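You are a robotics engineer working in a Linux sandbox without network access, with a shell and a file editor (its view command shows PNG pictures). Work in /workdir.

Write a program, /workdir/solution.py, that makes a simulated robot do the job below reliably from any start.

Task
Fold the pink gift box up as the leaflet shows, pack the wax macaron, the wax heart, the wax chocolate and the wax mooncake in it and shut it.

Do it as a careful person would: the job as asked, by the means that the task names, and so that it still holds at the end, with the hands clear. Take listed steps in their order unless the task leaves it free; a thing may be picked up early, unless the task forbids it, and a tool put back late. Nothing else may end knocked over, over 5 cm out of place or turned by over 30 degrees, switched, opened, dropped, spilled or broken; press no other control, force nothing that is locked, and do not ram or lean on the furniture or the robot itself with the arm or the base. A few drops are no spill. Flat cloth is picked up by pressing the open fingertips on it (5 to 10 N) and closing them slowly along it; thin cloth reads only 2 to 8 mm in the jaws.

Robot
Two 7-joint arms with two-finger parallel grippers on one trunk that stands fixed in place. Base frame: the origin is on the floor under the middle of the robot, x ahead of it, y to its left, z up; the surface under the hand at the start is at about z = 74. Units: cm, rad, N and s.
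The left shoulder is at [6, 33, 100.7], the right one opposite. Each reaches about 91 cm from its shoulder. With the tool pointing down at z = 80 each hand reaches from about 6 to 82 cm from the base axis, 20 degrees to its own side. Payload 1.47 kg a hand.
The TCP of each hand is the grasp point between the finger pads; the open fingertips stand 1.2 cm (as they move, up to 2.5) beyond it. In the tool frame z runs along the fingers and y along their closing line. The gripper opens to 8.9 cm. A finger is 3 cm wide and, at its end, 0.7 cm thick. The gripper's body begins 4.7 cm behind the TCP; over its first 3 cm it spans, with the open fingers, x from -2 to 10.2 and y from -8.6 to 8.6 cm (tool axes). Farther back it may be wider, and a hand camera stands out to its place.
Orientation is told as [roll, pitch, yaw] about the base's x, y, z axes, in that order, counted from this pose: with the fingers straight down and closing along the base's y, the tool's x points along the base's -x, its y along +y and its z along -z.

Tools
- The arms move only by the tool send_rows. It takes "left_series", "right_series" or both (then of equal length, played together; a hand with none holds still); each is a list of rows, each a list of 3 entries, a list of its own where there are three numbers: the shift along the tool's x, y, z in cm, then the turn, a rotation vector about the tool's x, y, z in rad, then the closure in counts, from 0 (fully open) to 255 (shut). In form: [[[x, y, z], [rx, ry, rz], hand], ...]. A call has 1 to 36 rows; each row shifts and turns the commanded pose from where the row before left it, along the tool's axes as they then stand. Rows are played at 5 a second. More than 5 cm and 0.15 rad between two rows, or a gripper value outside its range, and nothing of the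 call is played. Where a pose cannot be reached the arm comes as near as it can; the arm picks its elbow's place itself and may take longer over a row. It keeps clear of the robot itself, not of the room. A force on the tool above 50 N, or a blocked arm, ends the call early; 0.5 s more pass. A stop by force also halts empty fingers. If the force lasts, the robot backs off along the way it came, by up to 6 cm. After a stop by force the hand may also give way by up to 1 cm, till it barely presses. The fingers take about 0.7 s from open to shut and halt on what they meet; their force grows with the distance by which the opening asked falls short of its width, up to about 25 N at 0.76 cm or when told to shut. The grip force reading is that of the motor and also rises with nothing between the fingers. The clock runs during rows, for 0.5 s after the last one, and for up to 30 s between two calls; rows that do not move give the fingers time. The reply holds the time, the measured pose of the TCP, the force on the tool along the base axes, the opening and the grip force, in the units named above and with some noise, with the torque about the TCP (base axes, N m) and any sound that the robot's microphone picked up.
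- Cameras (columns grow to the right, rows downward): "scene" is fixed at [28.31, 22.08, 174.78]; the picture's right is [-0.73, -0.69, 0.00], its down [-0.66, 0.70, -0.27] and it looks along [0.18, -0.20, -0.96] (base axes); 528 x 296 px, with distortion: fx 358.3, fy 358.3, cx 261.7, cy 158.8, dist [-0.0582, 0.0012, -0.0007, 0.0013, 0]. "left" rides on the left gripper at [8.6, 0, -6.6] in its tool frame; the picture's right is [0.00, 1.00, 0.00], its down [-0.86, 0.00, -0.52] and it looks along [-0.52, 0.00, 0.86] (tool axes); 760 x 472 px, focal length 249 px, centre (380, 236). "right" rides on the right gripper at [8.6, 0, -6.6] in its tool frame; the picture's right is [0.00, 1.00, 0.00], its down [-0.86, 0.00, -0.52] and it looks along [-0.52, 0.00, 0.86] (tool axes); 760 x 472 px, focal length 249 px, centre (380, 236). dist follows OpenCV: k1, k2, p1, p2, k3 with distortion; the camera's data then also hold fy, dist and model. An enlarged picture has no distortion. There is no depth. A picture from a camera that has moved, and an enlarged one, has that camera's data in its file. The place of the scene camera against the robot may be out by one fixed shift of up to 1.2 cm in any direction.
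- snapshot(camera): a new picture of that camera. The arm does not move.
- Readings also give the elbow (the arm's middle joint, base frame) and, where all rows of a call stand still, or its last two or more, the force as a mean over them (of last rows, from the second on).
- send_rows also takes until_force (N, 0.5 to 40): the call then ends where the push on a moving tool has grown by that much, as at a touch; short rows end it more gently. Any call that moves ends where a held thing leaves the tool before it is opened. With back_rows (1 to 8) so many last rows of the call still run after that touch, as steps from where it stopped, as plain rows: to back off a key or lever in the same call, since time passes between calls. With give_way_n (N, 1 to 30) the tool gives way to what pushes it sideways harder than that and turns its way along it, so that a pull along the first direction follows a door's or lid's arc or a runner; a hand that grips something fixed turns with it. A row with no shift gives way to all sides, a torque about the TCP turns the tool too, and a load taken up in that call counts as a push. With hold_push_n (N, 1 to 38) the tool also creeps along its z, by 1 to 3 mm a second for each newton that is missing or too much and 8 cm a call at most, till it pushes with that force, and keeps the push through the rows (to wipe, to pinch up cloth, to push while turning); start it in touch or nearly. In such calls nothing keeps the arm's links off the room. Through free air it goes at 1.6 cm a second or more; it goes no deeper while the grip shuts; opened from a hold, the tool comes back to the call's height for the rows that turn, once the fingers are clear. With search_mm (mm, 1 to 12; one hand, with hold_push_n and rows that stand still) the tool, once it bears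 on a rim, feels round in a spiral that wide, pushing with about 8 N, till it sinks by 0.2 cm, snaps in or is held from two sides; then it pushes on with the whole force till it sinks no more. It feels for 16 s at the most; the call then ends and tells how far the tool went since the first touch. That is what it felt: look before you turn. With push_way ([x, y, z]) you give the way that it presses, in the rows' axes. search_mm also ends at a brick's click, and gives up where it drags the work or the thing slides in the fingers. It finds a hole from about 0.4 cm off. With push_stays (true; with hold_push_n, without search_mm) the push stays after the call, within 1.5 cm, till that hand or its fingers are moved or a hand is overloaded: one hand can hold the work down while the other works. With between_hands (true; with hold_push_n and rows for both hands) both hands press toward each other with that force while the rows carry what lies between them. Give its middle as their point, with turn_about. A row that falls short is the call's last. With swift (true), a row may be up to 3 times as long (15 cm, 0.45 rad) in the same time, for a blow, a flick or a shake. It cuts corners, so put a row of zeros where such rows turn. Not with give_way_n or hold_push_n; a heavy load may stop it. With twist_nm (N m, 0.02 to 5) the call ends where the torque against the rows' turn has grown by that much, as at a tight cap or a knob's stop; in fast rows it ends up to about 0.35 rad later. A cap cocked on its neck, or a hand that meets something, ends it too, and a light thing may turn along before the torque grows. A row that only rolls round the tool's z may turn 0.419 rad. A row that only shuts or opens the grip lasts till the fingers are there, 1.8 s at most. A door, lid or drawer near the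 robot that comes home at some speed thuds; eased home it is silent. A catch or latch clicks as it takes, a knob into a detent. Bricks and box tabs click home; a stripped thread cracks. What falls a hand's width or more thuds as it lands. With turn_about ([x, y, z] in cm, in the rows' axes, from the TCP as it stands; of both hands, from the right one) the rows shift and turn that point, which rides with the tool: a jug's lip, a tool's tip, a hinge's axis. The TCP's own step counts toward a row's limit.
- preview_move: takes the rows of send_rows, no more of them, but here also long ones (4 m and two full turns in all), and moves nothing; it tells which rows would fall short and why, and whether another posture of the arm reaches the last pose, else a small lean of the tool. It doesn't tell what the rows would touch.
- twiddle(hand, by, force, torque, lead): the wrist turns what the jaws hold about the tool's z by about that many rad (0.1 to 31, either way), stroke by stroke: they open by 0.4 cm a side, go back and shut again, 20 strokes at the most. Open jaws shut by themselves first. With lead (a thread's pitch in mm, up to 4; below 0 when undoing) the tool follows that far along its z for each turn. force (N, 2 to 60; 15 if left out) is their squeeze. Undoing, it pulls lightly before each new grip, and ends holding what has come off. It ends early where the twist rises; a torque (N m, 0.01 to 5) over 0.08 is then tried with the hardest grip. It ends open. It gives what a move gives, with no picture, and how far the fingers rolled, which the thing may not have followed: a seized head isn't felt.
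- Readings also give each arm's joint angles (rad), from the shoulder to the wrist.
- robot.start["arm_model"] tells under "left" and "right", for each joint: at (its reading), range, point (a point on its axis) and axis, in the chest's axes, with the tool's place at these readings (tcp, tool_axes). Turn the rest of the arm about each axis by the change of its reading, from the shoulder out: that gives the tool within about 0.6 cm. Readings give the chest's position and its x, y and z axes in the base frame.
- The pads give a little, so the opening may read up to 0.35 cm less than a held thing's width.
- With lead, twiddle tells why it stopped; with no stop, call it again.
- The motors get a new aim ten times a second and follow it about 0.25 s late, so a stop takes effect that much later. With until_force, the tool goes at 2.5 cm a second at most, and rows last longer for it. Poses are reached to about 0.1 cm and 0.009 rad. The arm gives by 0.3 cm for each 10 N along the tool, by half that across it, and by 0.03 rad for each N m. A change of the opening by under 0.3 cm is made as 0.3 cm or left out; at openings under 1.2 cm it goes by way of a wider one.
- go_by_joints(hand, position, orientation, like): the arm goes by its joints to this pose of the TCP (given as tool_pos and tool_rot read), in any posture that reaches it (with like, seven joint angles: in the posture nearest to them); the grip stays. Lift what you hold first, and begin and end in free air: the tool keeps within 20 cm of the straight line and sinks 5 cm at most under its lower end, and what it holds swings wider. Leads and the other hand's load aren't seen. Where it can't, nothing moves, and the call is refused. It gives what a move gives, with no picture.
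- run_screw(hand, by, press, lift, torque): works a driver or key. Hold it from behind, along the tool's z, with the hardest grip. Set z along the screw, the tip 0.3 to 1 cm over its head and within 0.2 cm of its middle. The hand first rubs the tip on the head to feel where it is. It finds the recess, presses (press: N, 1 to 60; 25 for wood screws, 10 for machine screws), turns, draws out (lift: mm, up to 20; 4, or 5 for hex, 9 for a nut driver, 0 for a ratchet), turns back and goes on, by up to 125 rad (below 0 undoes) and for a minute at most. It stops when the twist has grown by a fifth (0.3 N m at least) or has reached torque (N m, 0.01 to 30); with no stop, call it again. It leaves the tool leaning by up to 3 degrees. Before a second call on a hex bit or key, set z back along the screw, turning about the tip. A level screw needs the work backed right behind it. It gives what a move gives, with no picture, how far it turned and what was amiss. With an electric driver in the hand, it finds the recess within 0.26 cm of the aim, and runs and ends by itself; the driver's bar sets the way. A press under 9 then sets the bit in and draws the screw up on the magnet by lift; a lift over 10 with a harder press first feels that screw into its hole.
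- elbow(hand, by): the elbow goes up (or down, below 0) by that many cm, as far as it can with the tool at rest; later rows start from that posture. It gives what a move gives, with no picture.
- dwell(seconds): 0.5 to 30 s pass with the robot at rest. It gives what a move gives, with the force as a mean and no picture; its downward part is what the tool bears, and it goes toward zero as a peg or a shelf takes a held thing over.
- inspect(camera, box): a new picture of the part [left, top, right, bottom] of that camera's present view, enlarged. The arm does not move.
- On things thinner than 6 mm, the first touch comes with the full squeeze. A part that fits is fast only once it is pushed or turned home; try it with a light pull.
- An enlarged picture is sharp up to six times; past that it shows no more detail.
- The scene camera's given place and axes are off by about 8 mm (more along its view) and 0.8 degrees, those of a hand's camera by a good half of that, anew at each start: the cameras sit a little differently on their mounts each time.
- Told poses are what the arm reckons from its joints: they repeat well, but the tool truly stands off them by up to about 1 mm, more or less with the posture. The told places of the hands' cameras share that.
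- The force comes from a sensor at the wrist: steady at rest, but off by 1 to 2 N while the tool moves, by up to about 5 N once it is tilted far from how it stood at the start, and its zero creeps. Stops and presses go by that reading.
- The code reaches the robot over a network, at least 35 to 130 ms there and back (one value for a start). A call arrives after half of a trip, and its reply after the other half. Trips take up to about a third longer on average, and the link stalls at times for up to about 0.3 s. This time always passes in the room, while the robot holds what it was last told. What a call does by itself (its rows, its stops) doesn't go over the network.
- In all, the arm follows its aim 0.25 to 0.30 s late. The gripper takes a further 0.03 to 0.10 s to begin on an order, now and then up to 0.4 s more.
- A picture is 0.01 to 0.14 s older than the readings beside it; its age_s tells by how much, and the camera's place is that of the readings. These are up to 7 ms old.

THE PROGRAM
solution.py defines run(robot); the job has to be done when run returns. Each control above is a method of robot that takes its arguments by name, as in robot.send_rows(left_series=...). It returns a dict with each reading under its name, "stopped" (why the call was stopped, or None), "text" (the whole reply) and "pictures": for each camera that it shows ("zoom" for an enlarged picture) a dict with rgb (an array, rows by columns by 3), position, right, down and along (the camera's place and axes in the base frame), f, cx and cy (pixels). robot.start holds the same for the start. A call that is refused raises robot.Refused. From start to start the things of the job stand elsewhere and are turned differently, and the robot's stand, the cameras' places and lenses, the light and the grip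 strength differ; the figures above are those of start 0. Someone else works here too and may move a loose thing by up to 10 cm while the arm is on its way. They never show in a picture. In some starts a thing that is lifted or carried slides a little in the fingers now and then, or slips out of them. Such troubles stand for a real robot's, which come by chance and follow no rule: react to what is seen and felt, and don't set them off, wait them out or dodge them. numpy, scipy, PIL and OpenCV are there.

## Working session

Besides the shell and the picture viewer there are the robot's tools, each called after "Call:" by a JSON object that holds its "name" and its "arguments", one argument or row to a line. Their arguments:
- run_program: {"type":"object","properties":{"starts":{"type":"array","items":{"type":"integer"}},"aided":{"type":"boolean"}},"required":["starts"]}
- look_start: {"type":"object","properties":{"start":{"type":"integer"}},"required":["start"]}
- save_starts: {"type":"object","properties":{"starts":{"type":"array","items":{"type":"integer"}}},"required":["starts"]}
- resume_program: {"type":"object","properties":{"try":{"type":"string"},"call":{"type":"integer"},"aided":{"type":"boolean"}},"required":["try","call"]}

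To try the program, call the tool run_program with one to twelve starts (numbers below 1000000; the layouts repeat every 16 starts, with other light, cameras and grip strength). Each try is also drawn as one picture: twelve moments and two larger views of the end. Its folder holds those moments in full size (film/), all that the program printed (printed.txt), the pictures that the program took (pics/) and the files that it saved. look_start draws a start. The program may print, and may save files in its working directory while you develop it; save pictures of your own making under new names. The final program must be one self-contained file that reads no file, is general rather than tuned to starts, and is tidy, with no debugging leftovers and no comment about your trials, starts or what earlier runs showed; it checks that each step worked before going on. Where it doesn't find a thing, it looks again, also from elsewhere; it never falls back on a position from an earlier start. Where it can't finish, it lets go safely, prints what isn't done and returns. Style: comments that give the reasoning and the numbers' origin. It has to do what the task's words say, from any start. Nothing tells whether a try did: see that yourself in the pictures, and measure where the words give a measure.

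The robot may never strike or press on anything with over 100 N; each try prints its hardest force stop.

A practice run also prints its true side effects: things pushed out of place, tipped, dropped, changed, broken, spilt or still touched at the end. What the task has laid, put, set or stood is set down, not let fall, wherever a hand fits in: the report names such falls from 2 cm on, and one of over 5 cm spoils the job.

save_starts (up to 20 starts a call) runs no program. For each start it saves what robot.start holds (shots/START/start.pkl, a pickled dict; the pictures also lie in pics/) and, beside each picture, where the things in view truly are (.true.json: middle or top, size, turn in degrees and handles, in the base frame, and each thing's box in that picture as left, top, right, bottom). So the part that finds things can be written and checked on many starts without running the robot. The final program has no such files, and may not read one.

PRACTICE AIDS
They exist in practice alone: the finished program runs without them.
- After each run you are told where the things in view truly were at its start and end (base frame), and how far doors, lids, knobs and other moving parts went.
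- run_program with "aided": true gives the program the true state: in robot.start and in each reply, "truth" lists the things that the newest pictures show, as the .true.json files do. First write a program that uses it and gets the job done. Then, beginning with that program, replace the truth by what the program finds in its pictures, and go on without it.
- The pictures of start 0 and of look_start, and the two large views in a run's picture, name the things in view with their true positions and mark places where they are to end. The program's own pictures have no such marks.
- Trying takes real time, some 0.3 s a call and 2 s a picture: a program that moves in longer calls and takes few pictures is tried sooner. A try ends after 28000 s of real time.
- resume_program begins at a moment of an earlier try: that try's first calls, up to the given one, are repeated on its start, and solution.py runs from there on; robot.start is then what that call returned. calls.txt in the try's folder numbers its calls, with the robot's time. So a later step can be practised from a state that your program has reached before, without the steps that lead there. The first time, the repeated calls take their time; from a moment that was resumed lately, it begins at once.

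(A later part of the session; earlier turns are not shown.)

```bash
cd /workdir && cat src/g_fold.py && cat src/i_job.py
```

```text
# ---------------------------------------------------------------------------- folding

# A crease springs back to about 0.6 of the angle at which it has been held for 15 s (to 0.5
# without the wait), so every panel is folded well past where it is to stand.
SETTING_TIME = 15
ENDS = {"far": -1, "near": 1}


class Arc:
    """Points about a crease of the base, in the upright plane through the middle of its panel."""

    def __init__(self, crease, out, length):
        self.crease, self.out, self.length = crease, out, length

    def __call__(self, more, angle, rise=0.0):
        """That much farther from the crease than the panel's edge is, and that much higher."""
        return self.crease + (self.length + more) * self.radial(angle) + rise * Z

    def radial(self, angle):
        return self.out * cos(angle) + Z * sin(angle)


def hold_base(bench, hand):
    """Press the base on the table with the hand leant far away, to leave the other its room."""
    point, lean = (vec(0, -1, 1.1), -33) if hand.side > 0 else (vec(0, 2.5, 1.1), 36)
    axes = leaning(0, lean, -hand.side * Y)
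    hand.travel(point + vec(0, -4 * hand.side, 11), axes)
    bench.refine([hand])
    hand.press(point, axes, 20)


def drag_up(bench, hand, arc, camera, push, stride):
    """Carry a flat panel's cut edge up on the pad by friction. Returns the angle reached.

    No finger gets under 0.3 cm of card, but a pad that presses on the cut edge, toward the
    crease, takes it along. The push is kept up by feel along the arc.
    """
    holder, out = bench.holder, arc.out
    hand.to(arc(0.6, 0, 2.5), leaning(*5 * out[:2], camera), 4.4)
    hand.tare()
    hand.to(arc(0.6, 0, -0.15), step=0.5)
    hand.to(arc(-0.5, 0, -0.15), step=0.25)
    gripping, reached = False, 0
    for _ in range(40):
        tip = hand.tip - arc.crease
        angle = heading((tip @ out, tip[2]))
        radial, force = arc.radial(angle), hand.force
        if (gripping and reached > 3 and force @ radial < 1.5) or tip @ radial < arc.length - 1.5:
            break  # the edge has slid off the pad
        reached = angle
        if angle > 40:
            break
        lack = push * (1 if angle < 25 else 0.9) - force @ radial
        inward = np.clip(lack / 13, -0.2, 0.4)
        if gripping and lack < 2.5:
            step, inward = stride, inward + stride ** 2 / arc.length
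        else:  # first take the fingertip's weight off the table
            step = 0 if gripping else 0.05 * np.clip(force[2] - 2, -2, 4)
            gripping |= lack < 1.2 and force[2] < 4.5
        shift = arc.radial(angle + 90) * step - radial * inward
        # The table's friction bears 4 N of the push, and the holding hand the rest.
        borne = -out * max(0, min(push, force @ out + 3) - 4)
        bench.move({hand: [hand.at(hand.goal + shift)], holder: [holder.trimmed(borne)]}, step=0.7)
    away = [arc(0.1, 0.9 * reached, 0.1), arc(0.8, 0.7 * reached, 0.3), arc(0.8, 0, 1.5)]
    bench.move({hand: list(map(hand.at, away)), holder: [holder.trimmed()]}, step=0.7)
    return reached


def lift_edge(bench, hand, arc, camera, push, stride):
    """Raise a panel that lies flat, and end with the pad's face behind its edge."""
    hand.pad = out = arc.out
    # An edge that slips off early stays a little raised, which gives the next pass a better hold.
    if not any(drag_up(bench, hand, arc, camera, push, stride) > 36 for _ in range(4)):
        raise Trouble("the edge does not come up")
    hand.to(arc(0.7, 0, 1), leaning(*12 * out[:2], camera))
    hand.to(arc(0.4, 0, 0.2), step=0.7)
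    touched, stride = False, min(arc.length / 4, 2.2)
    for _ in range(30):
        tip, felt = hand.tip - arc.crease, hand.force @ out
        if tip[2] > 0.55 * arc.length - 1.1 or (felt < 0.7 if touched else tip @ out < 0.7 * arc.length):
            break
        touched |= felt > 2
        inward = np.clip((0.65 * push - felt) / 15 + 0.12 * stride * touched, 0, 0.5 * stride)
        hand.by(0.28 * stride * touched * Z - inward * out)


def fold_sides(bench):
    """Leaflet step 2: both sides up."""
    box, hand = bench.box, bench.right
    hold_base(bench, bench.left)
    for end, sign in ENDS.items():
        if box[end + " side"] > 66:
            continue
        hand.pad = np.zeros(3)
        hand.along([vec(0, 12, 12), vec(12 * sign, 3, 10)])
        bench.refine([hand])
        arc = Arc(vec(7.65 * sign, 1, 0), sign * X, 3.95)
        if box[end + " side"] < 35:
            lift_edge(bench, hand, arc, Y, 10, 0.4)
            hand.along([arc(0, 75, -0.8), arc(0, 90, -0.8), arc(0, 60, -0.8), arc(0.3, 35, -0.3),
                        arc(0.3, 20, 3)], step=0.8)
        # An open finger curls under a push on its back, so the rest is done with shut ones,
        # whose middle is 0.55 cm from their back.
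        arc.crease = arc.crease + 0.55 * arc.out
        hand.pad = np.zeros(3)
        hand.to(arc(0.3, 20, 3), leaning(0, 0, Y), 0.0)
        # The ears meet the flat walls at 135 degrees; the side follows the finger to about 143.
        hand.along([arc(0.2, 20)] + [arc(0, angle, -0.7) for angle in range(36, 91, 6)]
                   + [arc(-0.7, angle, 0.15 - 0.15 * cos(angle)) for angle in (100, 112, 123, 135)])
        hand.along([arc(-0.7, angle, 0.28) for angle in (142, 149, 156)], step=0.25)
        bench.wait(SETTING_TIME)
        hand.along([arc(-0.75, angle, 0.2) for angle in (140, 125, 110, 95, 85)]
                   + [arc(-0.35, 75, -0.3), arc(0.65, 60, -0.3), arc(0.65, 60, 4)])
        box[end + " side"], box[end + " back ear"], box[end + " front ear"] = 85, -10, -10


def fold_ears(bench):
    """Leaflet step 3: all four ears in, each swept round by the hand on its own side."""
    box = bench.box
    for hand, wall in ((bench.right, "back"), (bench.left, "front")):
        way = -hand.side
        due = [end for end in ENDS if box[f"{end} {wall} ear"] < 60]
        if not due:
            continue
        hand.travel(vec(0, 13 * way, 12), leaning(0, 0, way * Y))
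        hold_base(bench, bench.other(hand))
        for end in due:
            sign = ENDS[end]

            def behind(angle, gap=0.0, height=0.65):
                """Where the shut fingers touch the ear's back, 3.6 cm from its crease."""
                along = vec(-sign * sin(angle), way * cos(angle), 0)
                back = vec(sign * cos(angle), way * sin(angle), 0)
                bulk = max(abs(back) @ [0.55, 1.55, 0], abs(back) @ [1.25, 0.75, 0])  # pad or rib
                return vec(7.65 * sign, 5.6 * way, height) + 3.6 * along + (bulk + HALF + gap) * back

            hand.to(behind(0, 2.1, 7))
            bench.refine([hand])
            hand.along([behind(0, 2.1, 7), behind(0, 2.1)]
                       + [behind(angle) for angle in (*range(0, 91, 10), 100, 114, 128, 142, 156)])
            # Below 80 degrees, an ear would sit on the rising wall and block it.
            bench.wait(SETTING_TIME / 3)
            hand.along([behind(angle) for angle in np.linspace(156, 60, 8)]
                       + [behind(60, 0.5), behind(60, 0.5, 7), vec(0, 13 * way, 12)])
            box[f"{end} {wall} ear"] = 84
        bench.other(hand).rise(12)


def on_inner_wall(angle, reach):
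    """A point on the back of the inner wall, turned that far over the upright front wall."""
    top = min(angle, 90)
    crease = vec(0, -5.9 + 0.7 * sin(top), 4.05 + 0.7 * cos(top))
    return crease + reach * vec(0, sin(angle), cos(angle)) + HALF * vec(0, -cos(angle), sin(angle))


def raise_front(bench):
    """Leaflet step 4: the front wall up."""
    hand, arc = bench.left, Arc(-5.9 * Y, -Y, 8.3)
    hand.travel(vec(0, -14, 10), leaning(0, 0, -X))
    hold_base(bench, bench.right)
    bench.refine([hand])
    # Its three panels buckle upward at 6 N.
    lift_edge(bench, hand, arc, -X, 6.5, 1.2)
    hand.along([arc(0, angle, -1) + 0.25 * min(1, 3 - angle / 30) * Y for angle in range(38, 91, 4)])
    # The same pad starts the two upper creases, which the jaws alone could not.
    hand.to(hand.goal, width=2.8)
    hand.along([on_inner_wall(angle, 2.9) for angle in (10, 20, 30, 40, 50, 60, 45, 30, 15)]
               + [vec(0, -8, 7.3), vec(0, -13.5, 10.3)])
    bench.box["front wall"], bench.box["wall top"] = 47, 17


def roll_front(bench):
    """Leaflet step 5: the front wall rolled over the ears until its tabs click."""
    box, hand = bench.box, bench.left
    hand.travel(vec(0, -12, 12), leaning(0, 0, -Y))
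    hold_base(bench, bench.right)
    # Sides that lean out lift the ears' corners into the wall top's way, so set them upright.
    for sign in ENDS.values():
        hand.along([vec(11 * sign, -2, 10), vec(10.5 * sign, -2, 3)])
        hand.to(vec(8.45 * sign, -2, 3), step=0.5)
        hand.along([vec(10.5 * sign, -2, 3), vec(10.5 * sign, -2, 10)], step=1.5)
    box["far side"] = box["near side"] = 85
    hand.to(vec(0, -14, 11), leaning(0, 0, -X))
    bench.refine([hand])
    # The inner finger brings the wall up again. Then the outer one keeps it upright, while
    # the inner one rolls the rest over it.
    arc = Arc(-5.9 * Y, -Y, 7.0)
    hand.pad = Y
    hand.to(arc(2.5, 40, 2), leaning(0, -48, -X), 2.5)
    hand.along([arc(2, 33), arc(0, 40), arc(0, 55), arc(0, 70)])
    hand.to(vec(0, -6, 6.8), width=5.0, step=1)
    for angle in (30, 45, 60, 75, 90, 105, 120, 130, 140):
        point = on_inner_wall(angle, 3)
        jaws = point - vec(0, -6.1, min(2.2, point[2]))
        lean, width = (48, 5.0) if angle <= 60 else (heading(jaws[1:]), norm(jaws))
        hand.to(point, leaning(0, -lean, -X), width)
    # Pushed on its face, the inner wall would jam with its tabs on the base. Pushed on its
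    # lower edge, just over the base, it lifts the wall top and carries them to their slots.
    for v, z in ((-2.9, 1.4), (-2.7, 1.0), (-2.7, 0.45), (-3.2, 0.45), (-3.7, 0.45), (-4.2, 0.45),
                 (-4.7, 0.45), (-5.2, 0.45), (-5.6, 0.45)):
        hand.to(vec(0, v, z), leaning(0, 0, -X), v + 6.1)
    hand.pad = np.zeros(3)
    shut = hand.read("width")
    for width in (1.25, 1.6, 2.4):
        hand.to(vec(0, -5.5, 0.45), width=width)
    if not 0.6 < shut < 1.3 or hand.read("finger_force") > 2.5:
        hand.to(vec(0, -6, 1), width=OPEN)
        raise Trouble("the tabs did not reach their slots")
    hand.by(5.5 * Z)
    box["front wall"] = box["wall top"] = box["inner wall"] = 90
    for end in ENDS:
        box[end + " side"] = box[end + " front ear"] = 89
    press_ridge(bench)


def press_ridge(bench):
    """Press the wall top level, which clicks the tabs home. Level, it is 4.2 cm high."""
    hand, holder = bench.left, bench.holder
    hand.press(vec(0, -5.55, 4.2), leaning(0, 0, -X), 30)
    bench.holder = holder
    height = hand.tip[2]
    hand.by(2 * Z, step=0.4)
    if not 3.8 < height < 4.35:
        raise Trouble("the tabs did not go home")


# ---------------------------------------------------------------------------- the job

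# The floor plan of the flat blank with the fingers that work round it.
FOLDING_ROOM = np.array([(u, v, 0) for u, v in mirrored(
    [(3, -17.8), (8.3, -15.3), (12.6, -10.8), (14.6, -4), (14.6, 5), (12.6, 10), (11.3, 20), (6.4, 24.8)])])
# Two rows that keep 0.6 cm or more from where the wings and the flap come down.
SLOTS = {"macaron": vec(-3.2, 2.7, 0), "heart": vec(3.2, 2.7, 0),
         "chocolate": vec(-3.0, -2.0, 0), "mooncake": vec(3.2, -1.9, 0)}


def choose_places(bench):
    """Where the box is to stand for the sides, for the front wall and for the lid."""
    table, options = bench.table, []
    for x, y in product(np.arange(44, 56, 0.25), (1.5, 0, -2, -4)):
        place, inset = Box(x, y, 180), x - table.edge
        # The near side is lifted from the table or from beyond its edge, but not from the
        # edge itself; and the base's middle has to be well on the table.
        cost = 20 * max(5 - inset, 0) + 20 * max(min(inset - 9.6, 14.2 - inset), 0)
        cost += 10 * max(bench.right.stretch(place.to_world(vec(-15, 1, 0))) - REACH, 0)
        room = table.covered(place.to_world(np.vstack([FOLDING_ROOM, [(-17.5, -6, 0), (-17.5, 8, 0)]])))
        cost += 0.3 * np.sum(room * (table.clutter > 1.5))
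        cost += 3 * sum(table.read(room, sweet.outline).any() for sweet in bench.sweets.values())
        cost += (y < 0) + (inset < 9) + 0.03 * abs(x - 50)
        options.append((cost, x, y))
    _, x, y = min(options)
    firm = max(x, table.edge + 9.3)  # the whole tray on the table, to bear the press on its wall
    # Farther to the right, the arm that reaches round the lid would come near the room's wall.
    return Box(x, y, 180), Box(firm, y, 180), Box(firm, max(y, 1), 180)


def lid_room(bench, place):
    """Where no sweet may lie once the lid is up, since the left hand then packs them all."""
    points = bench.table.points
    u, v = np.moveaxis((points - place.origin[:2]) @ place.axes[:2, :2], -1, 0)
    beyond_reach = np.linalg.norm(points - bench.left.shoulder[:2], axis=2) > REACH + 4.5
    return (v > 0) | ((abs(u) < 14.6) & (v > -7.8)) | ((abs(u) < 1.2) & (v > -16)) | beyond_reach


def clear_for_folding(bench, place):
    bench.settle(place, bench.table.covered(place.to_world(FOLDING_ROOM)) > 0)


def clear_for_lid(bench, place):
    if bench.box["back wall"] < 15:  # a raised one is in the way of the fingers that slide the box
        bench.settle(place, lid_room(bench, place))


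def pack(bench):
    for name, slot in SLOTS.items():
        if not is_packed(bench, name):
            bench.carry(name, slot=slot)


def is_packed(bench, name):
    """Within the wings and the flap, as last seen."""
    sweet = bench.sweets[name]
    u, v, _ = bench.box.from_world(vec(*sweet.centre, TABLE))
    return abs(u) < 4.6 and -2.9 < v < 4.0


def each(creases, top):
    """Scans of single creases over all the angles at which they may stand."""
    return [((crease,), [(angle,) for angle in range(-8, top, 4)]) for crease in creases]


def at_least(creases, angle):
    return lambda bench: min(bench.box[crease] for crease in creases) > angle


SIDES, WINGS = [end + " side" for end in ENDS], [end + " wing" for end in ENDS]
EARS = [f"{end} {wall} ear" for end in ENDS for wall in ("back", "front")]
# Panels that hang together are scanned together, over the shapes that they may be left in.
FRONT_SCAN = (("front wall", "wall top", "inner wall"),
              [(angle, 0, 0) for angle in range(0, 31, 5)]
              + list(product(range(35, 71, 5), (15, 35, 55), (0, 20, 40, 60))) + [(90, 90, 90)])
BACK_SCAN = (("back wall", "lid"), list(product(range(0, 67, 6), range(-6, 37, 6))))
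LID_SCAN = (("back wall", "lid", "flap"),
            [(np.interp(angle, [0, 40, 93], [42, 60, 87]), angle,
              np.interp(angle, [0, 60, 93], [38, 50, 86])) for angle in range(0, 94, 3)])

# Each step: its words, what is cleared first and for which of the box's places, the work,
# the creases to measure afterwards, and the check on what the pictures then show.
Step = namedtuple("Step", "words clear place work scans done")
STEPS = [
    Step("lay the blank ready", clear_for_folding, 0, Bench.calibrate, (), lambda bench: True),
    Step("fold the sides up", clear_for_folding, 0, fold_sides, each(SIDES, 100),
         at_least(SIDES, 66)),
    Step("fold the ears in", clear_for_folding, 1, fold_ears, each(SIDES + EARS, 100),
         at_least(EARS, 60)),
    Step("raise the front wall", clear_for_folding, 1, raise_front, [FRONT_SCAN],
         at_least(["front wall"], 35)),
    Step("roll it over", clear_for_folding, 1, roll_front, [FRONT_SCAN],
         at_least(["front wall"], 82)),
    Step("raise the back wall", clear_for_lid, 2, raise_back_wall, [BACK_SCAN],
         at_least(["back wall"], 30)),
    Step("fold the wings and the flap in", None, None, fold_lid_edges,
         [BACK_SCAN] + each(WINGS + ["flap"], 120),
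         lambda bench: at_least(WINGS, 86)(bench) and bench.box["flap"] > 25),
    Step("pack the sweets", None, None, pack, (),
         lambda bench: all(is_packed(bench, name) for name in SLOTS)),
    Step("shut the lid", None, None, shut_lid, [LID_SCAN],
         lambda bench: bench.box["back wall"] + bench.box["lid"] > 172),
]


def let_go(bench):
    """Set down what is carried, loosen the jaws and draw both hands back along their fingers."""
    if bench.carrier and bench.carrier.read("width") > 2:
        bench.lower_load()
    bench.carrier = None
    if bench.holder:
        bench.holder.rise(bench.holder.goal[2] + 2.5)
    for hand in bench.hands:
        if hand.read("width") > 0.1:
            hand.grip(min(hand.read("width") + 1.5, OPEN))
    for hand in bench.hands:
        if hand.goal[2] < 16:
            hand.by(-6 * hand.pose[1][:, 2] @ bench.box.axes, step=1.5)


def do(bench, step, places):
    """Do a step until the pictures show that it has worked."""
    for _ in range(4):
        try:
            if step.clear:
                step.clear(bench, places[step.place])
            step.work(bench)
            worked = True
        except Trouble as trouble:
            print("Trying again, since", trouble)
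            let_go(bench)
            worked = False
        bench.stand_by(step.scans)
        if worked and step.done(bench):
            return
    raise Trouble("it did not work in four tries")


def run(robot):
    bench, due = Bench(robot), list(STEPS)
    try:
        bench.survey()
        places = choose_places(bench)
        bench.stand_by()
        while due:
            do(bench, due[0], places)
            due.pop(0)
        print("The box is folded, packed and shut.")
    except Trouble as trouble:
        print(f"Stopped, since {trouble}. Not done: {'; '.join(step.words for step in due)}.")
        with suppress(Trouble):
            let_go(bench)
    for hand in bench.hands:
        with suppress(Trouble):
            bench.step_aside(hand)
```

```bash
cd /workdir && cat src/h_lid.py && cat src/d_table.py
```

```text
# ---------------------------------------------------------------------------- the lid

FRONT_FOOT = vec(0, -6.05, 0)  # the tray tips about this edge


def lid_frame(back_wall, lid=0.0, tip=0.0):
    """The lid crease's middle and the lid's axes (u, along it, off its inner face)."""
    crease = vec(0, 5.9, HALF) + turn(X, back_wall) @ vec(0, 3.9, 0)
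    return FRONT_FOOT + turn(X, tip) @ (crease - FRONT_FOOT), turn(X, tip + back_wall + lid)


def pinch_front(bench):
    """Hold the tray by its double front wall, which is 1 cm thick."""
    hand = bench.left
    hand.travel(vec(0, -5.5, 12), leaning(0, 0, -X), 3.0)
    bench.refine([hand])
    hand.along([vec(0, -5.5, 6), vec(0, -5.5, 1.8)])
    if not 0.6 < hand.grip(0.0) < 1.4:
        raise Trouble("the front wall is not in the jaws")


def raise_back_wall(bench):
    """Leaflet step 6: the back wall up, with the lid.

    A push on the lid's far edge only bends the lid's own crease. So the tray is tipped until
    the lid stands in the air, and the other hand takes it by its faces and turns it.
    """
    left, right = bench.hands
    most = 35

    def tray(tip):
        place = FRONT_FOOT + turn(X, tip) @ (vec(0, -5.5, 1.8) - FRONT_FOOT)
        return left.at(place, turn(X, tip) @ leaning(0, 0, -X))

    def on_lid(angle, tip, along=8.8, width=None):
        crease, axes = lid_frame(angle, 0, tip)
        return right.at(crease + along * axes[:, 1], axes @ aim(-Y, -X), width)

    start = max(bench.box["back wall"], 0)
    most = max(most - start, 0)
    right.travel(vec(2, 20, 24), leaning(0, 0, -X))
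    pinch_front(bench)
    right.swing(on_lid(start, most, 17, 5.0))
    left.go(*map(tray, np.linspace(0, most, 8)))
    right.go(on_lid(start, most))
    if not 0.1 < right.grip(0.0) < 0.7:
        raise Trouble("the lid is not in the jaws")
    angles = np.linspace(start, 90, 19)
    tips = np.maximum(most - 0.78 * (angles - start), 0)
    bench.move({left: list(map(tray, tips)), right: list(map(on_lid, angles, tips))})
    bench.wait(SETTING_TIME)
    right.go(*[on_lid(angle, 0) for angle in range(85, 54, -5)])
    right.grip(4.0)
    right.go(on_lid(53, 0, 17))
    bench.box["back wall"] = 46
    left.grip(3.0)


def fold_wing(bench, sign):
    """Roll a wing up between the pads, then sweep it on and squeeze it against the lid."""
    hand, rest, lid = bench.right, bench.box["back wall"], bench.box["lid"]
    held = rest + 11  # the lid is lifted off its rest, so that it follows the hand without play

    def on_wing(angle, back_wall, along=7.6, width=None):
        crease, axes = lid_frame(back_wall, lid)
        out = vec(sign * cos(angle), 0, sin(angle))
        fingers = -cos(10) * Y - sin(10) * out
        point = vec(7.25 * sign, 7.6, 0) + 2.3 * out - fingers * (along - 7.6)
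        return hand.at(crease + axes @ point, axes @ aim(fingers, -sign * out), width)

    def astride(back_wall, inset, slant, width, along=7.6):
        """One pad's edge under the lid, `inset` from the wing's crease; the other over it."""
        crease, axes = lid_frame(back_wall, lid)
        across = vec(sign * sin(slant), 0, cos(slant))
        aside = vec(sign * cos(slant), 0, -sin(slant))
        point = vec(sign * (7.25 - inset), along, -HALF) + across * width / 2 + 1.4 * aside
        return hand.at(crease + axes @ point, axes @ aim(-Y, -sign * aside), width)

    def sweep(angle):
        """The upper pad on the wing's back, 2.2 cm from its crease."""
        jaws = 2.2 * level(angle) + HALF * level(angle - 90) + vec(1.7, HALF, 0)
        return astride(held, 1.7, 90 - heading(jaws), norm(jaws))

    name = "near wing" if sign > 0 else "far wing"
    if bench.box[name] < 45:
        start = max(bench.box[name], 0)
        hand.swing(on_wing(start, rest, 17, 5.5))
        hand.go(on_wing(start, rest))
        if not 0.1 < hand.grip(0.0) < 0.7:
            raise Trouble("the wing is not in the jaws")
        hand.go(*[on_wing(angle, held) for angle in np.linspace(start, 116, 15)])
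        bench.wait(SETTING_TIME)
        hand.go(*[on_wing(angle, held) for angle in (100, 90, 80, 70)], on_wing(70, rest + 3))
        hand.grip(3.0)
        hand.go(on_wing(70, rest + 3, 15))
        hand.go(astride(rest - 8, 1.7, 50, 7.0, 15.5))
    else:
        hand.swing(astride(rest - 8, 1.7, 50, 7.0, 17))
    hand.go(astride(rest - 8, 1.7, 50, 7.0), astride(held, 1.7, 50, 7.0))
    for angles in ((55, 70, 85, 85), (100, 115, 130, 130)):
        hand.go(*map(sweep, angles), step=0.7)
    hand.go(astride(held, 2.2, 0, 2.1), astride(held, 3.7, 0, 2.1), step=0.5)
    hand.go(*[astride(held, 3.7, 0, width) for width in (1.6, 1.25, 1.25)])  # to 165 degrees
    bench.wait(SETTING_TIME)
    hand.go(astride(held, 3.5, 0, 2.0), astride(held, 3, 0, 3.0), astride(held, 2.5, 0, 4.5),
            astride(rest - 3, 2.5, 0, 6.0), astride(rest - 3, 2.5, 0, 6.0, 16))
    bench.box[name] = 97


def fold_flap(bench):
    """Crease the flap only part of the way: its spring against the front wall keeps the lid shut."""
    hand, rest, lid = bench.right, bench.box["back wall"], bench.box["lid"]
    low, top, start = rest - 7, 70, max(bench.box["flap"], 0)

    def on_flap(angle, back_wall, along=0.55, width=None):
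        crease, axes = lid_frame(back_wall, lid)
        flap = axes @ turn(X, angle)
        return hand.at(crease + 10.85 * axes[:, 1] + along * flap[:, 1], flap @ aim(-Y, -X), width)

    hand.swing(on_flap(start, rest, 6, 6.0))
    hand.go(on_flap(start, rest))
    if not 0.1 < hand.grip(0.0) < 0.7:
        raise Trouble("the flap is not in the jaws")
    hand.go(*map(on_flap, np.linspace(start, top, 11), np.linspace(rest, low, 11)))
    bench.wait(SETTING_TIME)
    hand.go(*[on_flap(angle, low + 2) for angle in (60, 52, 44)])
    hand.grip(4.0)
    hand.go(on_flap(44, low + 2, 8))
    bench.box["flap"], bench.box["back wall"] = 38, rest - 5


def fold_lid_edges(bench):
    """Leaflet step 7: the lid's two wings and its flap in."""
    bench.right.travel(vec(2, 22, 24), leaning(0, 0, -X))
    pinch_front(bench)
    bench.left.by(-0.5 * Z)  # about 8 N on the table, against the other hand's twisting
    for end in ("near", "far"):
        if bench.box[end + " wing"] < 86:
            fold_wing(bench, ENDS[end])
    if bench.box["flap"] < 25:
        fold_flap(bench)
    bench.left.by(0.5 * Z)
    bench.left.grip(3.0)


def shut_lid(bench):
    """Leaflet step 8: the lid down, with its flap tucked inside the front wall."""
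    left, right = bench.hands
    box, behind = bench.box, leaning(0, 35, -X)

    def on_lid(back_wall, lid, along, gap):
        crease, axes = lid_frame(back_wall, lid)
        return crease + axes @ vec(-1, along, -HALF - gap)

    left.travel(vec(1, -10, 12), leaning(0, -20, -Y))
    left.press(vec(1, -6.3, 4.1), leaning(0, -20, -Y), 15)
    right.rise(22)
    right.travel(vec(-1, 28, 18), behind)
    # The fingers' back raises the lid by its end, and then their tip brings it over.
    right.along([vec(-1, 24, 6)]
                + [on_lid(angle, 0, 10.85, 0) + vec(0, 0.2, -1) for angle in range(25, 91, 5)]
                + [on_lid(90, angle, 9.5 - angle / 16, 0.4) for angle in range(10, 51, 4)])
    # Opened, one finger lies on the lid and the other behind the back wall. So this hand
    # alone keeps the lid down and bears the push on the flap, and the other is free.
    right.pad = -Y
    right.go(*[right.at(on_lid(90, 50, along, -0.12), width=width)
               for along, width in ((5, 0.0), (4, 0.0), (4, 1.5), (4, 3.0), (4, 4.4), (4, 4.4))])
    bench.holder = None
    left.along([left.goal + vec(0, -0.3, 1.2), vec(1, -11, 7)])
    right.along([on_lid(90, angle, 3.9, -0.12) - shove * Y
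                 for angle, shove in ((55, 0), (60, 0), (65, 0.2), (67, 0.4))])
    box["x"], box["y"] = box.to_world(-0.45 * Y)[:2]  # the box now bears on the rear finger
    wanted = right.goal

    def step(edge, lean=0):
        """Move the thin edge of the left fingers, while the right ones are kept where wanted."""
        axes = leaning(0, -lean, -Y)
        hold = right.goal + np.clip(wanted - right.tip, -0.3, 0.3) * [0, 0.8, 0.8]
        bench.move({left: [left.at(edge + 1.55 * axes[:, 0], axes)], right: [right.at(hold)]})

    step(vec(1, -8.85, 5.8))
    hinge = on_lid(90, 66, 10.85, -HALF) * [0, 1, 1] + vec(1, 0.05, 0)
    for angle in (15, 28, 40, 52, 62, 72, 80):
        edge = hinge - 3.15 * vec(0, cos(angle), sin(angle)) - 1.6 * Z
        edge[2] = max(edge[2], 4.55)  # just over the wall top
        step(edge)
    # The flap's tip is now inside the wall. Lower it in, while the finger leans out of the way.
    for lean in (5, 9, 13, 16, 18):
        wanted = wanted + vec(0, -0.04, -0.17)
        step(edge - 0.008 * lean * Y, lean)
        step(edge - 0.008 * lean * Y, lean)
    left.by(vec(0, -3, 0.5))
    for _ in range(5):
        wanted[2] = max(wanted[2] - 0.25, 4.0)
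        step(vec(1, -8, 5.5), 18)
    right.by(vec(0, 1.5, 3))
    box.state.update({"back wall": 87, "lid": 93, "flap": 86, "far wing": 93, "near wing": 93})
    # Gripping and pushing have tilted the wall top a little; press it level again.
    right.rise(12)
    bench.step_aside(right)
    left.to(vec(0, -5.6, 8), leaning(0, 0, -X))
    bench.refine([left])
    press_ridge(bench)


# ---------------------------------------------------------------------------- the sweets

SIZES = {  # sides of the smallest rectangle round each, and its height; in the task's order
    "macaron": (4.2, 4.1, 2.0), "heart": (3.9, 3.7, 1.8),
    "chocolate": (4.8, 3.2, 1.7), "mooncake": (4.1, 4.0, 1.9),
}


def wax_mask(name, picture):
    """Pixels in that sweet's colour. The limits lie half way to the table's and the card's."""
    red, blue, light = picture.red, picture.blue, picture.light
    if name == "macaron":  # green: red -0.34, blue -0.45
        return (red < -0.14) & (blue < -0.2)
    if name == "heart":  # red: red 0.93, blue 0.08
        return (red > 0.68) & (blue > -0.25)
    if name == "chocolate":  # brown: red 0.41, blue -0.26, light -1.13
        return (red > 0.22) & (blue < -0.13) & (light < -0.6)
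    return (red > 0.12) & (blue < -0.45)  # yellow: red 0.30, blue -0.78


class Sweet:
    """A sweet's outline on the table, as one picture shows it."""

    def __init__(self, name, outline):
        self.name, self.outline, self.height = name, outline, SIZES[name][2]
        _, sides, angle = cv2.minAreaRect(np.float32(outline))
        moments = cv2.moments(np.float32(outline))
        self.centre = vec(moments["m10"], moments["m01"]) / moments["m00"]
        self.yaw = angle + 90 * (sides[1] > sides[0])
        self.misfit = abs(vec(max(sides), min(sides)) - SIZES[name][:2]).max()

    def width(self, angle):
        return np.ptp(self.outline @ vec(cos(angle), sin(angle)))

    def middle(self, angle):
        """The middle of its extent along and across a direction."""
        axes = turn(Z, angle)[:2, :2]
        extent = self.outline @ axes
        return axes @ (extent.max(0) + extent.min(0)) / 2


def find_sweet(name, pictures):
    """The best sighting of a sweet, or None. Colour, size and a plain surround must agree."""
    best, least = None, np.inf
    for picture in pictures:
        mask = cv2.morphologyEx(np.uint8(wax_mask(name, picture)), cv2.MORPH_OPEN, np.ones((3, 3)))
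        mask = cv2.dilate(mask, np.ones((3, 3)))  # the blurred rim belongs to the sweet too
        for contour in cv2.findContours(mask, cv2.RETR_EXTERNAL, cv2.CHAIN_APPROX_NONE)[0]:
            hull = cv2.convexHull(contour)
            if cv2.contourArea(contour) < max(120, 0.75 * cv2.contourArea(hull)):
                continue
            hull = hull[:, 0].astype(float)
            if not picture.shows(hull, 3).all():
                continue
            # The silhouette spans both the foot and the top, so the outline is what its
            # shadows on those two levels have in common.
            foot, top = (np.float32(picture.ground(hull, share * SIZES[name][2]))
                         for share in (0.1, 0.9))
            area, outline = cv2.intersectConvexConvex(foot, top)
            if not 6 < area < 25:
                continue
            sweet = Sweet(name, outline[:, 0].astype(float))
            ring = hull.mean(0) + 1.3 * (contour[:, 0] - hull.mean(0))
            plain = picture.read(np.maximum(picture.bare, picture.pink), ring).mean()
            distance = norm(picture.place - vec(*sweet.centre, TABLE))
            doubt = sweet.misfit + distance / 25 + (1 - plain)
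            if sweet.misfit < 0.75 and plain > 0.55 and distance < 55 and doubt < least:
                best, least = sweet, doubt
    return best


# ---------------------------------------------------------------------------- the table

def disc(radius):
    size = 2 * round(radius / Table.CELL) + 1
    return cv2.getStructuringElement(cv2.MORPH_ELLIPSE, (size, size))


class Table:
    """A map of the table top: its near edge, and how high the things that stand on it reach."""

    CELL, CORNER, SHAPE = 0.4, vec(16, -60), (200, 300)

    def __init__(self, pictures, box, sweets):
        self.points = self.CORNER + self.CELL * np.moveaxis(np.indices(self.SHAPE), 0, -1)
        self.edge = self.near_edge(pictures)
        self.on_top = self.points[..., 0] > self.edge + 1
        # Space is empty wherever some picture sees bare table through it. The box and the
        # sweets are left out, since they move.
        outlines = [box.points(BLANK.panel, BLANK.point)] + [s.outline for s in sweets]
        known = cv2.dilate(np.max([self.covered(o) for o in outlines], 0), disc(1.2))
        filled = self.on_top & (known == 0)
        self.clutter = np.zeros(self.SHAPE, np.float32)
        views = [(p, cv2.erode(p.bare, np.ones((3, 3)))) for p in pictures]
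        for height in np.arange(0, 26, 0.5):
            points = np.column_stack([self.points[filled], np.full(filled.sum(), TABLE + height)])
            filled[filled] = np.max([p.read(bare, p.project(points)) for p, bare in views], 0) < 0.5
            if height == 0:  # specks of grain and slivers along outlines are no things
                filled = cv2.morphologyEx(np.uint8(filled), cv2.MORPH_OPEN, disc(0.8)) > 0
            self.clutter += 0.5 * filled

    @staticmethod
    def near_edge(pictures):
        """The x at which the warm-coloured floor gives way to the grey top."""
        xs = np.arange(20, 60, 0.25)
        points = np.stack(np.meshgrid(xs, np.arange(-40, 40, 0.5), TABLE, indexing="ij"), -1)
        steps = 0
        for picture in pictures:
            pixels = picture.project(points[:, :, 0])
            warmth = picture.read(picture.red - picture.blue, pixels)
            clear = picture.shows(pixels) & (picture.read(picture.pink + picture.finger, pixels) < 0.5)
            step = np.clip(warmth[:-4] - warmth[4:], -0.05, 0.05) * clear[:-4]
            steps = steps + (step * picture.read(picture.bare, pixels[4:])).sum(1)
        return xs[2:-2][np.argmax(steps)]

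    def cells(self, points):
        cells = np.round((points[..., :2] - self.CORNER) / self.CELL).astype(np.int32)
        return np.clip(cells, 0, np.array(self.SHAPE, np.int32) - 1)

    def read(self, layer, points):
        return layer[tuple(np.moveaxis(self.cells(points), -1, 0))]

    def covered(self, points):
        """Mask of the cells inside the convex hull of the points."""
        hull = cv2.convexHull(np.ascontiguousarray(self.cells(points)[:, ::-1]))
        return cv2.fillConvexPoly(np.zeros(self.SHAPE, np.uint8), hull, 1)

    def heights(self, box, sweets):
        """How high things reach in each cell, with the box and these sweets put in."""
        heights = self.clutter.copy()
        for sweet in sweets:
            heights = np.maximum(heights, self.covered(sweet.outline) * np.float32(sweet.height + 0.3))
        flat = np.mgrid[-12:12:0.25, -15:24:0.25].reshape(2, -1).T
        flat = flat[BLANK.panel_at(flat) >= 0]
        card = box.points(BLANK.panel_at(flat), flat)
        np.maximum.at(heights, tuple(self.cells(card).T), card[:, 2] + HALF - TABLE)
        return heights
```

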